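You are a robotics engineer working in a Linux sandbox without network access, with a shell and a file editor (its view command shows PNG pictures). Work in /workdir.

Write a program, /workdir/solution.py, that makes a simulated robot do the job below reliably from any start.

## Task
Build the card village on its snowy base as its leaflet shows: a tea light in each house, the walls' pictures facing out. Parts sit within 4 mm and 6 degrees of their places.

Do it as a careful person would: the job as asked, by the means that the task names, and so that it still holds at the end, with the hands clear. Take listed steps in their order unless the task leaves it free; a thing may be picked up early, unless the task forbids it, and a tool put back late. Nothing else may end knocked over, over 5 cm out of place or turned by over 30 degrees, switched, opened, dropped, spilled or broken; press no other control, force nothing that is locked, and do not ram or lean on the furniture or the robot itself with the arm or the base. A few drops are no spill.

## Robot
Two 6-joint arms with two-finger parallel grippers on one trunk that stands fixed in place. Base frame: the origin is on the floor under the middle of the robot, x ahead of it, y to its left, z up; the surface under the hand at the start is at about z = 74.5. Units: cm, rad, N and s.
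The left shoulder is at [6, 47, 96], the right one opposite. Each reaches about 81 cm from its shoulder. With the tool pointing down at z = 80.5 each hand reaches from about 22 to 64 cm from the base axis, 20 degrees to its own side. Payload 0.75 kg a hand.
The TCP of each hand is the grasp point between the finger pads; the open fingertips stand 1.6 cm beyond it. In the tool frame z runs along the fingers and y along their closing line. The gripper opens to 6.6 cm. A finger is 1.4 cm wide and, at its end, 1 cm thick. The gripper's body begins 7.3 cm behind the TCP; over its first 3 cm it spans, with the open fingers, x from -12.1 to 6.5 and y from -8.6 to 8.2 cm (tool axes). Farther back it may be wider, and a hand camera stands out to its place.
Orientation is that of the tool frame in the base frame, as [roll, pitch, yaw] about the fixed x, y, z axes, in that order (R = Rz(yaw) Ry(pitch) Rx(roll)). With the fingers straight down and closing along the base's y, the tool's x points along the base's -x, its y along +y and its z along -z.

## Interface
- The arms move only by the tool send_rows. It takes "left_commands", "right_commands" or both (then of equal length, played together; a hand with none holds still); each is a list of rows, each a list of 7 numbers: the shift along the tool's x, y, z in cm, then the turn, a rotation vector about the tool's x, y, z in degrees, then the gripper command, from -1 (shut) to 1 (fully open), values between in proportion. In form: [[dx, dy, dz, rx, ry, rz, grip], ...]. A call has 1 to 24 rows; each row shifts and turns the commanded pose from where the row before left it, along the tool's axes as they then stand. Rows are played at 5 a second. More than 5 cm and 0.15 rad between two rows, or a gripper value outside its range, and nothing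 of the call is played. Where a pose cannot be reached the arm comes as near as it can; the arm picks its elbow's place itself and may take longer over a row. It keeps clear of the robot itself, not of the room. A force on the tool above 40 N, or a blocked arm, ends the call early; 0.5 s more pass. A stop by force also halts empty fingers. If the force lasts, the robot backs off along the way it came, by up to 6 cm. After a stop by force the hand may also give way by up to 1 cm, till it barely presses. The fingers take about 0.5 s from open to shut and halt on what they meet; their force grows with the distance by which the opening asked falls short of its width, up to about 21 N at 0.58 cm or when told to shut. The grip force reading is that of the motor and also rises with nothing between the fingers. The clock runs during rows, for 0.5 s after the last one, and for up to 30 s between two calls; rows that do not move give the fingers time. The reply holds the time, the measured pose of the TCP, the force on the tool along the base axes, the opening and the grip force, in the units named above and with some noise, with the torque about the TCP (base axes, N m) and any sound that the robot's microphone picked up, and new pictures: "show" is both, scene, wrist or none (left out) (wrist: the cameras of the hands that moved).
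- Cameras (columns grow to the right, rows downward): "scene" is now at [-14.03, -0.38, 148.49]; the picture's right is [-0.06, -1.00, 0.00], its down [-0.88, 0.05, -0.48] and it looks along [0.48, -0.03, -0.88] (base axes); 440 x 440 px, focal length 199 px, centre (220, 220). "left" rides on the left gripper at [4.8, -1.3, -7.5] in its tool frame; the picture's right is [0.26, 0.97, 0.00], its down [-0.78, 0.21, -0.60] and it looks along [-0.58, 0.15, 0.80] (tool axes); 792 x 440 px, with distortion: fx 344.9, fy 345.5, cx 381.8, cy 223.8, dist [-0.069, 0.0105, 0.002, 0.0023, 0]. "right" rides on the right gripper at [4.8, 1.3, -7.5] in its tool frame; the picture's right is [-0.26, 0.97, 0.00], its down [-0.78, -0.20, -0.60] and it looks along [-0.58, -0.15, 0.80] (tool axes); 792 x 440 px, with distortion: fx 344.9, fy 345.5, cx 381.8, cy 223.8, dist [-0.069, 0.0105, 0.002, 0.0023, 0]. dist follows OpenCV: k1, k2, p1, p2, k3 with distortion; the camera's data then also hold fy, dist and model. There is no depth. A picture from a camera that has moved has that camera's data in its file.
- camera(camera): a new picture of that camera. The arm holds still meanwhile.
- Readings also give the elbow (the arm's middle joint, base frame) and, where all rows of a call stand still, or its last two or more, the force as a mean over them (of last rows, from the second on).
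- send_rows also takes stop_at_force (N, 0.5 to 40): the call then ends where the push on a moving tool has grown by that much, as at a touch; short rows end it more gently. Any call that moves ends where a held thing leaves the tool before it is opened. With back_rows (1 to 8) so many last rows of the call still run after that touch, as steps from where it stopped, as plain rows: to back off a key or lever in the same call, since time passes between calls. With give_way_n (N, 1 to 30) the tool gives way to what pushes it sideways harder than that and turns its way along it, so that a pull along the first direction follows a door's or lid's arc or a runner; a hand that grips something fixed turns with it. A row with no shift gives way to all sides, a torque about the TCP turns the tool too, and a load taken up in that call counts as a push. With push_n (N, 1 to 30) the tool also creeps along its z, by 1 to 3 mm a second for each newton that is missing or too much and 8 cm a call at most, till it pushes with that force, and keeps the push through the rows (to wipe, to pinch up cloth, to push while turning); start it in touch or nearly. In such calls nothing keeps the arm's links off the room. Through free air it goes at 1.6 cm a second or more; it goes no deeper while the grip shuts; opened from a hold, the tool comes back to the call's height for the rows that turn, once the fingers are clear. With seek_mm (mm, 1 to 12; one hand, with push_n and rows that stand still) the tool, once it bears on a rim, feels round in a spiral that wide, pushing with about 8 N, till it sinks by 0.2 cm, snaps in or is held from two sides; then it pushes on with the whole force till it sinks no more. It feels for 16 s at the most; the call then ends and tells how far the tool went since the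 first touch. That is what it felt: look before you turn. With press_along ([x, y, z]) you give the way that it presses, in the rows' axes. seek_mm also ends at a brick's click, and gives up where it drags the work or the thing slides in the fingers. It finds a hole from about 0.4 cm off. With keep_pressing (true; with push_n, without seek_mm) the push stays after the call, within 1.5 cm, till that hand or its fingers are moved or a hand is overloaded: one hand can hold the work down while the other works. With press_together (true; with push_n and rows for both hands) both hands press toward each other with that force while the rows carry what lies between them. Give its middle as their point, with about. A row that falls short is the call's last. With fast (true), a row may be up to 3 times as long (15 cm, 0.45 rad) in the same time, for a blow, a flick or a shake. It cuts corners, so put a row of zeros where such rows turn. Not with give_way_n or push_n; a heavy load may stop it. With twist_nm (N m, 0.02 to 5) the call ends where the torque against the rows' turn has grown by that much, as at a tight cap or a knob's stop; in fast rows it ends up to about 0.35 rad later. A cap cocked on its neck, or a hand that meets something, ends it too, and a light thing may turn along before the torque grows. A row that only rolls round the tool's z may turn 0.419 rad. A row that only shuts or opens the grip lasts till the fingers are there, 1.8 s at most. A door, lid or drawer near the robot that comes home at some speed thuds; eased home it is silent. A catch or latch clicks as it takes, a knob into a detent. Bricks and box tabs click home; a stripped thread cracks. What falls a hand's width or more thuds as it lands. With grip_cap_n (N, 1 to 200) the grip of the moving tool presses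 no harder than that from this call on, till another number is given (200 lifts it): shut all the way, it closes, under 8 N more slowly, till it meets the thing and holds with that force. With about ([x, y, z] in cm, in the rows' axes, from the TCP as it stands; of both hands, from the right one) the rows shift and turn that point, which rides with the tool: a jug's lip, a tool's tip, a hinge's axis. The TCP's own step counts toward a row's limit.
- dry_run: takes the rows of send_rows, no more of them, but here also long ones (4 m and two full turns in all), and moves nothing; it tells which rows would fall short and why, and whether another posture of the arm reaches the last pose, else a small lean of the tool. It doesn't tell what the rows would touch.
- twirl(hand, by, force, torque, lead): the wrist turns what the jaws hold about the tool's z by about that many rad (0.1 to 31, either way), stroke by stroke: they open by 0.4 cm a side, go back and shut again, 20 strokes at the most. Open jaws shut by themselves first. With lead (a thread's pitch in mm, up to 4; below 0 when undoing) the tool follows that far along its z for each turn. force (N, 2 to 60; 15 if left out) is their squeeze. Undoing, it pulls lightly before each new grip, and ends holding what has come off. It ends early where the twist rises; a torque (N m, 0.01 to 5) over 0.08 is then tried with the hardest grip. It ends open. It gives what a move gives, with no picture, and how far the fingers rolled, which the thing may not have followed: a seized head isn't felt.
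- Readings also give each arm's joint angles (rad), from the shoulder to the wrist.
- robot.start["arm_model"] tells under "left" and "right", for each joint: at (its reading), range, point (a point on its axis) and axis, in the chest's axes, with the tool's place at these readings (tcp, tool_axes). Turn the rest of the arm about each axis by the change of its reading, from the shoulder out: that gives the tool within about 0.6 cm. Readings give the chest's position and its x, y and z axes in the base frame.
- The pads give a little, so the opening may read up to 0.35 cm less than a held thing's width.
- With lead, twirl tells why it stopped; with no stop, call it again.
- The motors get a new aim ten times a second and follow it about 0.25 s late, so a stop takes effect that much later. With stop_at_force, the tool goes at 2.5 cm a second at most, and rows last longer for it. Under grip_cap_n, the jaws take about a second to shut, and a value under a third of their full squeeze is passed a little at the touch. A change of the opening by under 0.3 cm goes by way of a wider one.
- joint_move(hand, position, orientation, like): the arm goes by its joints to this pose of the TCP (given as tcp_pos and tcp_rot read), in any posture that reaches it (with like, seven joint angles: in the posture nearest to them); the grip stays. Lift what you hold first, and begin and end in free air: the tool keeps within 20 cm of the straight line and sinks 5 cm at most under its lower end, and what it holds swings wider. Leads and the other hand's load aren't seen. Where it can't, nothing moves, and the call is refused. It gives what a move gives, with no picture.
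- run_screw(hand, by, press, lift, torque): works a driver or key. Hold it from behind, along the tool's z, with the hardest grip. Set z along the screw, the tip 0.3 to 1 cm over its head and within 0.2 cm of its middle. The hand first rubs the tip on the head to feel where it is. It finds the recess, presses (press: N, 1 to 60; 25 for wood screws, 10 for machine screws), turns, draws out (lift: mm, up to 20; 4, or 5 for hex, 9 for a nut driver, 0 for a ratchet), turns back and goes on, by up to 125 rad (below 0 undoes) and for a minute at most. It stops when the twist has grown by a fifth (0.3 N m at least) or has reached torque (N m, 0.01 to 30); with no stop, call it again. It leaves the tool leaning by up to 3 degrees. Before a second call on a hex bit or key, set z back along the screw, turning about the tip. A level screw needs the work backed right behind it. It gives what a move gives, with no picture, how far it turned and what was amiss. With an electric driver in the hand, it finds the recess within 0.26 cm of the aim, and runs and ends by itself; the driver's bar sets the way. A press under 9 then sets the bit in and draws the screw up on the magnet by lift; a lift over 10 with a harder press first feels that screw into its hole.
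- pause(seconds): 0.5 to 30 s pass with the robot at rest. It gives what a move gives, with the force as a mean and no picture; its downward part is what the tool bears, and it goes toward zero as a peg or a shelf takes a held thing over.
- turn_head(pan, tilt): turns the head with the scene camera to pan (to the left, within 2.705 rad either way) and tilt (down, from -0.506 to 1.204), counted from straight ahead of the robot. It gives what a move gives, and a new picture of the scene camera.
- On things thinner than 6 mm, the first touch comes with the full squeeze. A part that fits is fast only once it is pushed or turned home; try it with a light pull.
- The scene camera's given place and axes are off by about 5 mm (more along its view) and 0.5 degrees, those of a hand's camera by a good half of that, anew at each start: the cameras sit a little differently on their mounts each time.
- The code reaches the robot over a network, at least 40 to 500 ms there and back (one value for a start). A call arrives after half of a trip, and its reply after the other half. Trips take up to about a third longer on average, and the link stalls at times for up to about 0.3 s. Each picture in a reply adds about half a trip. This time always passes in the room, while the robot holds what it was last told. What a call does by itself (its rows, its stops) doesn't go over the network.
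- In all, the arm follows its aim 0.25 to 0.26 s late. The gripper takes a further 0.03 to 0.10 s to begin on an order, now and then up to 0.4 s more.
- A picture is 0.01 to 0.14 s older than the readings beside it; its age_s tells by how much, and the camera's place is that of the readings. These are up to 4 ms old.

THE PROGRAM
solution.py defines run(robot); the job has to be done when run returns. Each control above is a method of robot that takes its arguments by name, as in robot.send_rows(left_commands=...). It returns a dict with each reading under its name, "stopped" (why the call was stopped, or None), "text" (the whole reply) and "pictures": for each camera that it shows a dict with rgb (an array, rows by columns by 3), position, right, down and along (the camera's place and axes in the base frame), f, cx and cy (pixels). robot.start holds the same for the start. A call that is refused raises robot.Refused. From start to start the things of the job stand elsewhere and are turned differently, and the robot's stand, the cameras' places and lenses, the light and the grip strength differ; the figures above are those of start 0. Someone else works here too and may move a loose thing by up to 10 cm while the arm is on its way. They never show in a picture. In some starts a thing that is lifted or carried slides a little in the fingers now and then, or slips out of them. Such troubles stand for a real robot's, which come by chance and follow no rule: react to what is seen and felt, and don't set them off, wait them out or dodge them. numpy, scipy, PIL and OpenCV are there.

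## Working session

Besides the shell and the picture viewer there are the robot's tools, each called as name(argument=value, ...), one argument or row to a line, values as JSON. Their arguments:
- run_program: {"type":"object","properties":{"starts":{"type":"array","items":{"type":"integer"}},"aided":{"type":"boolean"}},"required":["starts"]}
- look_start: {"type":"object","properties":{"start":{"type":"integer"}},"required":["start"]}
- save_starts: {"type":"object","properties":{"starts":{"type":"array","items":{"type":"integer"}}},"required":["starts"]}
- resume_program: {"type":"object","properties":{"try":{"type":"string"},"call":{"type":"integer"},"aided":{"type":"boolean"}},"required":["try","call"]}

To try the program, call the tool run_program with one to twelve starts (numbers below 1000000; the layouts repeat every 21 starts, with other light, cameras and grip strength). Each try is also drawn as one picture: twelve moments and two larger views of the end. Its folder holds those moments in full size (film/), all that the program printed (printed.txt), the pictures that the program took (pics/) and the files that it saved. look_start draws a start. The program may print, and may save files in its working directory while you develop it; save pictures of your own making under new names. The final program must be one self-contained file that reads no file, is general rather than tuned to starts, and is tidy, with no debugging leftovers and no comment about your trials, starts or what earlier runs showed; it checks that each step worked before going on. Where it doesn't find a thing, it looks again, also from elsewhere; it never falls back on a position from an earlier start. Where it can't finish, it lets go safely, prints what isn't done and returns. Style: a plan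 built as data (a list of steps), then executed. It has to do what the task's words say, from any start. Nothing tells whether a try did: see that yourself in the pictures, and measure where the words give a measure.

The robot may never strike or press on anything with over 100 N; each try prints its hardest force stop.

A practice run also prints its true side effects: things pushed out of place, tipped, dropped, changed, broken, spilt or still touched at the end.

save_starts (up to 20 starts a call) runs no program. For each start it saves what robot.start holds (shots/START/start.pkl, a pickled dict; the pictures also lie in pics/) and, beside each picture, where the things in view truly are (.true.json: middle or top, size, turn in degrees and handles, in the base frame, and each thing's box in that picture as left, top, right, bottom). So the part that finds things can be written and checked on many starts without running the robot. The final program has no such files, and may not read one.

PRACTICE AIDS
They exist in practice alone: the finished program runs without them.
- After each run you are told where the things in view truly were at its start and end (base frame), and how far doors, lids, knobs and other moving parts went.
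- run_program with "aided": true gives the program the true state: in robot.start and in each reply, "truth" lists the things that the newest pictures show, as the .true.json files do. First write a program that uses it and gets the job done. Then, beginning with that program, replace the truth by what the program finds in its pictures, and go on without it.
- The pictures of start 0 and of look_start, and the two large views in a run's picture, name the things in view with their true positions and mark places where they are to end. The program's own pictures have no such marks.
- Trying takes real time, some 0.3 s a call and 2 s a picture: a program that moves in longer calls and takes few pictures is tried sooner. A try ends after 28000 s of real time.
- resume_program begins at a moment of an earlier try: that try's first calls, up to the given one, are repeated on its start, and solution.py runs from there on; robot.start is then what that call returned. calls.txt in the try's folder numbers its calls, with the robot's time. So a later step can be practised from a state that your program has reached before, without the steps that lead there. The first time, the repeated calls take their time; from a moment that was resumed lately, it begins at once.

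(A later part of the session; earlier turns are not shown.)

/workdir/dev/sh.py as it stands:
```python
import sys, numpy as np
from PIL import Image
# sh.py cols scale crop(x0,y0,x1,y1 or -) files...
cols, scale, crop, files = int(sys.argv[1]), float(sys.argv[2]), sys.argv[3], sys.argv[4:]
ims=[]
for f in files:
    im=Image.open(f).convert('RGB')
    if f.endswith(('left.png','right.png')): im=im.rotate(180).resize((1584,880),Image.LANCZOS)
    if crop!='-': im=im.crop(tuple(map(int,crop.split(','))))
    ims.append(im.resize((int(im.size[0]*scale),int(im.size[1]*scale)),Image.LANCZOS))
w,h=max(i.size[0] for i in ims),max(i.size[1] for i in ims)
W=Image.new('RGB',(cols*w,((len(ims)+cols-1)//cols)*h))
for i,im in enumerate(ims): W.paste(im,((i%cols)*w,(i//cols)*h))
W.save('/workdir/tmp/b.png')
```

View /workdir/runs/022_start25/film.png

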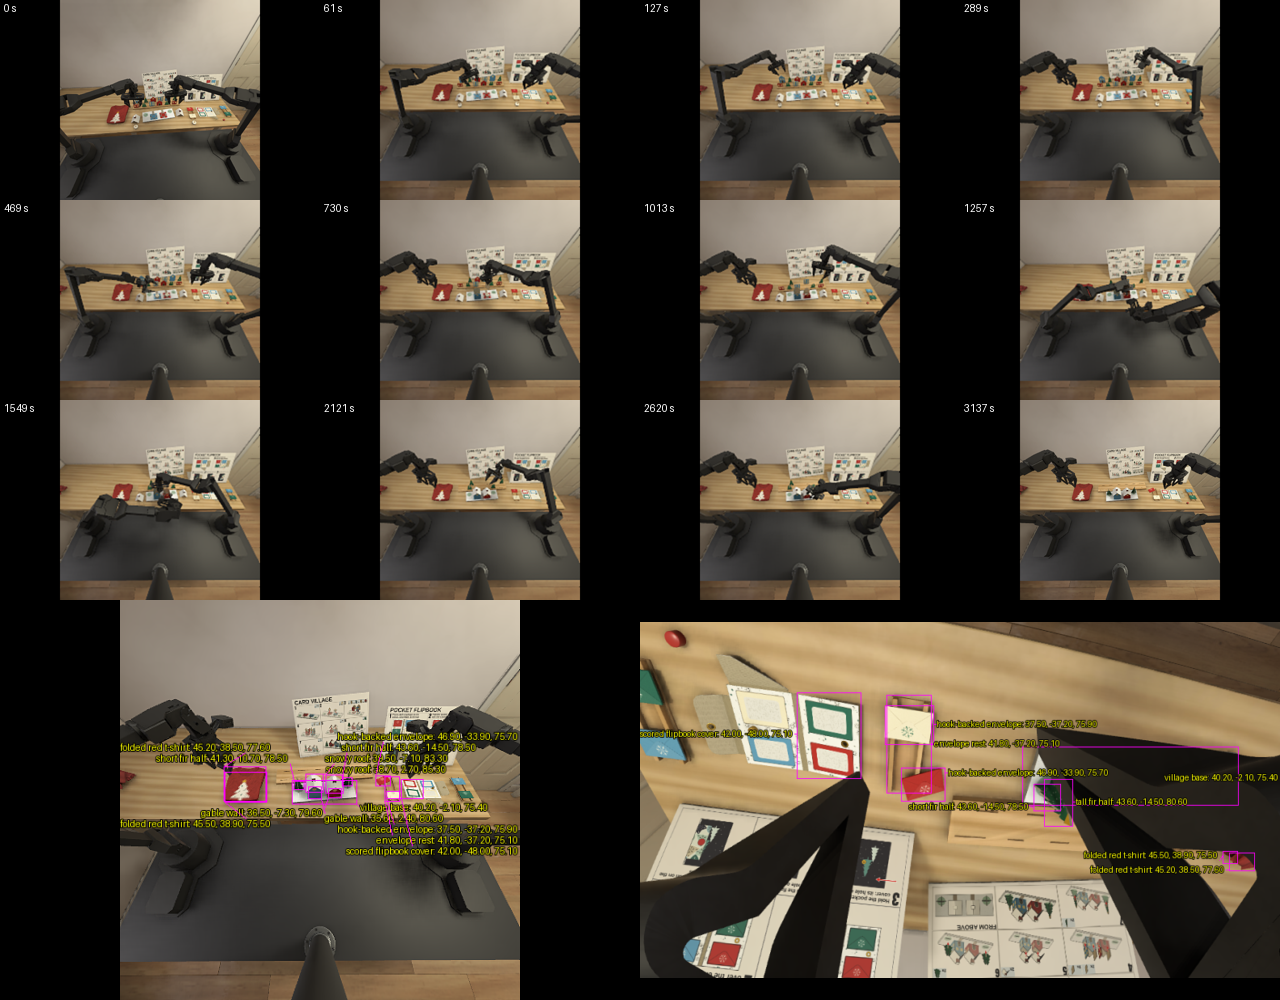

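```bash
cd /workdir && awk '$1>=515 && $1<=572' runs/022_start25/notes.txt | grep -v leans | cut -c1-130; echo ...; awk '$1>=652 && $1<=880' runs/022_start25/notes.txt | grep -E "LEG|leans|placed|TROUBLE|down|pinched|PLUMB|examined| in " | sed -E 's/red-/r/g; s/blue-/b/g; s/window/w/g' | cut -c1-130 | head -60
```

```text
516 load [29 40] [30 41] 0.14
516 hover [-0.05 -0.46 -0.45 -0.77 0.44 0.38] hold [0.07 0.02 -0.12 -0.14 -0.40 0.00]
517 way [-0.13 -0.21 0.26 -0.38 0.42 0.40] 0.33
521 way [-0.15 -0.30 -0.34 -0.36 0.44 0.01] 0.06
523 load [18 40] [22 40] 0.14
524 way [-0.26 -0.31 -0.39 -0.72 0.46 0.10] 0.10
529 settled 0.94 [0.05 0.05 1.40 -0.10 0.17 -0.04]
530 plunged [0.25 0.06 0.80 -0.24 -0.04 0.07] 0.27
531 sunk [0.29 0.10 0.72 -0.24 -0.04 0.07] 0.83
532 wriggled [0.32 0.13 0.65 -0.47 -0.03 0.51] 0.67
533 load [21 27] [28 37] 0.14
533 in [0.19 -0.05 0.65 -0.57 0.04 1.21]
535 load [12 26] [30 38] 0.14
536 settled 0.86 [-0.07 0.06 1.38 0.28 0.38 -0.22]
537 plunged [-0.08 -0.02 0.55 -0.21 0.65 -0.13] 0.07
538 sunk [0.02 0.01 -0.04 -0.33 0.55 -0.19] 0.07
539 resight blue window 5 34 20 [1.75 -0.02 0.97 1.34 -15.37 0.11]
540 load [2 16] [21 34] 0.14
540 in [1.69 -0.01 0.96 1.65 -14.38 -0.28]
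540 TROUBLE the right arm cannot go straight there
540 LEG blue window right [0.20 0.21 -5.97 1.75 10.06 -0.17]
549 resight blue window 23 204 215 [-1.85 0.02 -0.26 -2.04 16.80 -0.38]
550 load [35 40] [175 192] 0.14
550 hover [-1.90 -0.61 -1.12 -2.98 14.90 0.04] hold [-1.90 0.02 -0.53 -1.97 14.93 -0.09]
550 TROUBLE the blue window has slid in the fingers
550 LEG blue window right [0.04 -0.03 -6.72 -0.20 -4.87 -0.20]
559 load [19 40] [79 111] 0.14
559 hover [0.05 0.14 -0.34 0.39 -0.08 -1.76] hold [0.06 -0.10 -0.06 0.05 -0.26 -2.10]
560 way [-0.13 0.38 -0.17 0.48 0.21 0.07] 0.12
562 settled 0.56 [0.06 -0.02 1.05 -0.21 0.07 0.36]
563 plunged [0.09 -0.14 0.72 -0.33 0.07 0.36] 0.14
564 sunk [0.01 -0.17 0.52 0.03 0.35 0.38] 0.65
565 wriggled [-0.05 -0.18 0.19 0.19 0.22 0.11] 0.38
566 load [21 40] [69 95] 0.15
566 in [-0.13 -0.22 0.15 0.39 0.56 -1.39]
566 down [-0.13 -0.22 0.15 0.39 0.56 -1.39] 0.25
569 placed [124 148] [-0.05 0.00 -0.04 -0.11 -0.02 -0.10]
569 PLUMB blue gable left -0.04 5.00 [-0.00 0.00 -9.20 0.00 0.00 0.00]
...
652 leans rw:0.3 bw:0.0 rdoor:0.1 rw:0.1 bdoor:4.3 rgable:0.0 bw:0.5? bgable:0.0?
652 PLUMB blue door left 4.34 0 [-0.00 0.00 -9.20 0.00 0.00 0.00]
657 leans rw:0.3 bw:0.0 rdoor:0.1 rw:0.1 bdoor:4.3 rgable:0.0 bw:0.1 bgable:0.0?
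664 pinched blue door 0 0.74 [0.15 -0.12 -0.26 0.31 0.66 -0.12] 0.54
667 leans rw:0.3? bw:0.0? rdoor:0.1 rw:0.1 bdoor:-0.1 rgable:0.0 bw:0.0 bgable:0.0?
673 leans rw:0.1 bw:0.0? rdoor:0.1 rw:0.1 bdoor:-0.2 rgable:0.2 bw:0.0 bgable:0.2
673 examined red w [114 141]
678 leans rw:0.5 bw:0.4 rdoor:0.1 rw:0.1 bdoor:-0.0 rgable:0.2 bw:0.0 bgable:0.1
678 examined blue w [174 186]
678 LEG roof right [-0.00 0.00 -5.80 -0.00 0.00 -90.00]
684 leans rw:0.5 bw:0.4 rdoor:0.0 rw:0.1 bdoor:-0.0 rgable:0.2 bw:0.0 bgable:0.1
691 leans rw:0.2 bw:-0.3 rdoor:0.1 rw:0.1 bdoor:0.1 rgable:0.2 bw:0.3 bgable:0.1
693 leans rw:-0.1 bw:-0.3 rdoor:0.0 rw:0.1 bdoor:0.1 rgable:0.2 bw:0.3 bgable:0.1
695 down [-0.02 0.04 0.37 0.41 0.28 0.11] 0.17
698 leans rw:-0.1? bw:-0.3 rdoor:0.0? rw:0.1? bdoor:0.2 rgable:0.2? bw:0.2 bgable:0.1
698 placed [186 242] [-0.02 0.00 -0.04 -0.12 -0.01 -0.24]
698 LEG roof left [-0.00 0.31 -5.82 11.77 11.77 -89.44]
707 leans rw:-0.1? bw:0.6 rdoor:0.0? rw:0.1? bdoor:0.2 rgable:0.2? bw:0.2 bgable:0.0
718 leans rw:-0.1? bw:0.6 rdoor:5.3 rw:0.1? bdoor:-0.0 rgable:0.2? bw:0.5 bgable:0.0
720 leans rw:-0.1? bw:0.6 rdoor:5.3 rw:0.1? bdoor:0.0 rgable:0.2? bw:0.2 bgable:0.0
722 down [0.02 0.01 0.48 0.57 0.18 0.11] 0.15
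725 leans rw:-0.1? bw:0.6? rdoor:5.3 rw:0.1? bdoor:0.0 rgable:0.2? bw:0.2 bgable:0.0?
725 placed [184 219] [0.02 -0.06 -0.09 0.61 -0.04 0.12]
725 LEG roof right [-0.00 0.00 -5.80 -0.00 0.00 -90.00]
733 leans rw:-0.1? bw:0.6? rdoor:5.3 rw:0.1? bdoor:0.0 rgable:0.2? bw:0.2 bgable:0.0?
743 leans rw:-0.1? bw:0.6? rdoor:5.3? rw:0.1? bdoor:0.0 rgable:0.2? bw:0.2? bgable:0.0?
750 leans rw:-0.1? bw:0.6? rdoor:5.3? rw:0.1? bdoor:0.0 rgable:0.2? bw:0.2? bgable:0.0?
762 leans rw:-0.1? bw:0.6? rdoor:5.3? rw:0.1? bdoor:0.0 rgable:0.2? bw:0.2? bgable:0.0?
770 leans rw:-0.1? bw:0.6? rdoor:5.3? rw:0.1? bdoor:0.0 rgable:0.2? bw:0.2? bgable:0.0?
776 leans rw:-0.1? bw:0.6? rdoor:5.3? rw:0.1? bdoor:0.0 rgable:0.2? bw:0.2? bgable:0.0?
784 leans rw:-0.1? bw:0.6? rdoor:5.3? rw:0.1? bdoor:0.0 rgable:0.2? bw:0.2? bgable:0.0?
792 leans rw:-0.1? bw:0.6? rdoor:5.3? rw:0.1? bdoor:0.0 rgable:0.2? bw:0.2? bgable:0.0?
800 leans rw:-0.1? bw:0.6? rdoor:5.3? rw:0.1? bdoor:0.0 rgable:0.2? bw:0.2? bgable:0.0?
801 leans rw:-0.1? bw:0.6? rdoor:5.3? rw:0.1? bdoor:0.0 rgable:0.2? bw:0.2? bgable:0.0?
801 in [0.23 0.18 0.95 -4.27 -5.42 -0.03]
803 leans rw:-0.1? bw:0.6? rdoor:5.3? rw:0.1? bdoor:0.0 rgable:0.2? bw:0.2? bgable:0.0?
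809 leans rw:-0.1? bw:0.6? rdoor:5.3? rw:0.1? bdoor:0.0 rgable:0.2? bw:0.2? bgable:0.0?
810 TROUBLE the roof does not go in
817 leans rw:-0.1? bw:0.6? rdoor:5.3? rw:0.1? bdoor:0.0 rgable:0.2? bw:0.2? bgable:0.0?
817 examined red w [0 0]
819 leans rw:-0.1? bw:0.6? rdoor:5.3? rw:0.1? bdoor:0.0 rgable:0.2? bw:0.2? bgable:0.0?
819 examined red w [0 0]
825 leans rw:0.2 bw:0.6? rdoor:5.3? rw:0.1? bdoor:0.0 rgable:0.0 bw:0.2? bgable:-0.1
825 examined red w [123 149]
830 leans rw:0.2 bw:0.6? rdoor:5.3? rw:0.1? bdoor:0.0 rgable:0.0 bw:0.2? bgable:-0.1
830 examined red door [0 0]
834 leans rw:0.2 bw:0.6? rdoor:5.3? rw:0.1? bdoor:0.0 rgable:0.0 bw:0.2? bgable:-0.1
834 examined red door [0 0]
839 leans rw:0.0 bw:0.6? rdoor:0.1 rw:0.1? bdoor:0.0 rgable:0.0 bw:0.2? bgable:-0.1
839 examined red door [146 153]
844 leans rw:0.0 bw:0.6? rdoor:0.1 rw:0.1? bdoor:0.0 rgable:0.0 bw:0.2? bgable:-0.1
844 examined red w [4 9]
846 leans rw:0.0 bw:0.6? rdoor:-0.1 rw:0.1? bdoor:0.0 rgable:0.0 bw:0.2? bgable:-0.1
846 examined red w [1 22]
851 leans rw:0.4 bw:0.6? rdoor:0.0 rw:0.1? bdoor:0.0 rgable:0.0 bw:0.2? bgable:-0.1
851 examined red w [69 86]
856 leans rw:0.4 bw:0.6? rdoor:0.0 rw:0.1? bdoor:0.0 rgable:0.0 bw:0.2? bgable:-0.1
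856 examined red w [0 0]
860 leans rw:0.4 bw:0.6? rdoor:0.0 rw:0.1? bdoor:0.0 rgable:0.0 bw:-0.0 bgable:-0.1
860 examined red w [0 0]
```

```bash
cd /workdir && ls runs/022_start25/o05[34]* runs/022_start25/o07[12]* runs/022_start25/o080* | xargs -n1 basename | paste -sd' '; python dev/sh.py 3 0.4 - runs/022_start25/o0540_0.jpg runs/022_start25/o0540_1.jpg runs/022_start25/o0718_0.jpg runs/022_start25/o0718_1.jpg runs/022_start25/o0801_1.jpg runs/022_start25/o0830_0.jpg
```

```text
o0533_0.jpg o0533_1.jpg o0535_0.jpg o0535_1.jpg o0540_0.jpg o0540_1.jpg o0718_0.jpg o0718_1.jpg o0720_0.jpg o0720_1.jpg o0725_0.jpg o0725_1.jpg o0801_0.jpg o0801_1.jpg o0803_0.jpg o0803_1.jpg o0809_0.jpg o0809_1.jpg
```

View /workdir/tmp/b.png

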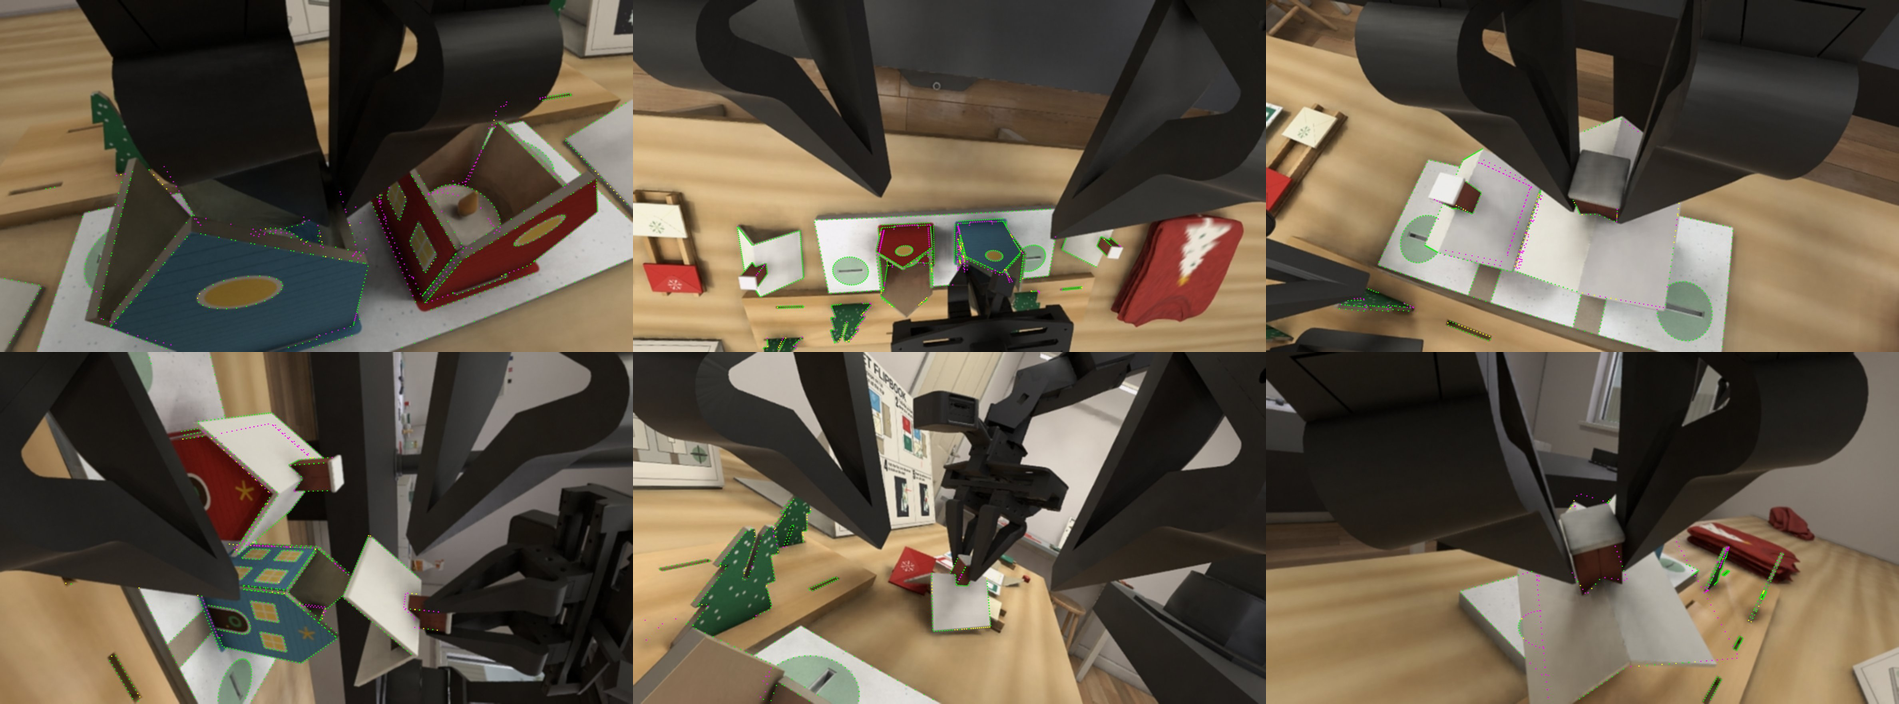

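```bash
cd /workdir; ls; wc -l src/*.py solution.py; ls runs | tail -30; ls dev
```

```text
__pycache__
dev
pics
runs
shots
solution.py
src
start0
tmp
   155 src/a_geom.py
   260 src/b_shapes.py
   234 src/c_vision.py
    85 src/d_search.py
   179 src/e_arm.py
   308 src/f_bench.py
   270 src/g_route.py
   138 src/h_survey.py
   296 src/i_build.py
   132 src/j_run.py
  2174 solution.py
  4231 total
017_start6
017_start7
017_start8
017_start9
018_start5
019_start11
019_start14
019_start36
019_start56
020_start0
020_start1
020_start10
020_start12
020_start16
020_start17
020_start2
020_start3
021_start10
021_start13
021_start19
021_start21
021_start22
021_start23
021_start24
021_start4
022_start25
022_start31
022_start42
022_start44
022_start45
aid.py
common.py
dry.py
dry2.py
e1.py
e10.py
e11.py
e12.py
e13.py
e14.py
e15.py
e16.py
e17.py
e2.py
e3.py
e4.py
e5.py
e6.py
e7.py
e8.py
e9.py
end.py
fake.py
fr.py
fr2.py
g1.py
harness.py
id1.py
id2.py
id3.py
id4.py
id5.py
kin.py
l1.py
layouts.py
lg.py
lib0.py
lib1.py
m10.py
m11.py
m12.py
m13.py
m4.py
m5.py
m6.py
m7.py
m8.py
m9.py
meas.py
meas2.py
meas3.py
mk.sh
plan0.py
plan1.py
plan2.py
plan3.py
plan4.py
plan5.py
plan6.py
plot.py
r1.py
s1.py
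s2.py
s3.py
s4.py
s5.py
s6.py
sh.py
sum.py
t1.py
t2.py
t3.py
t4.py
t5.py
util.py
```

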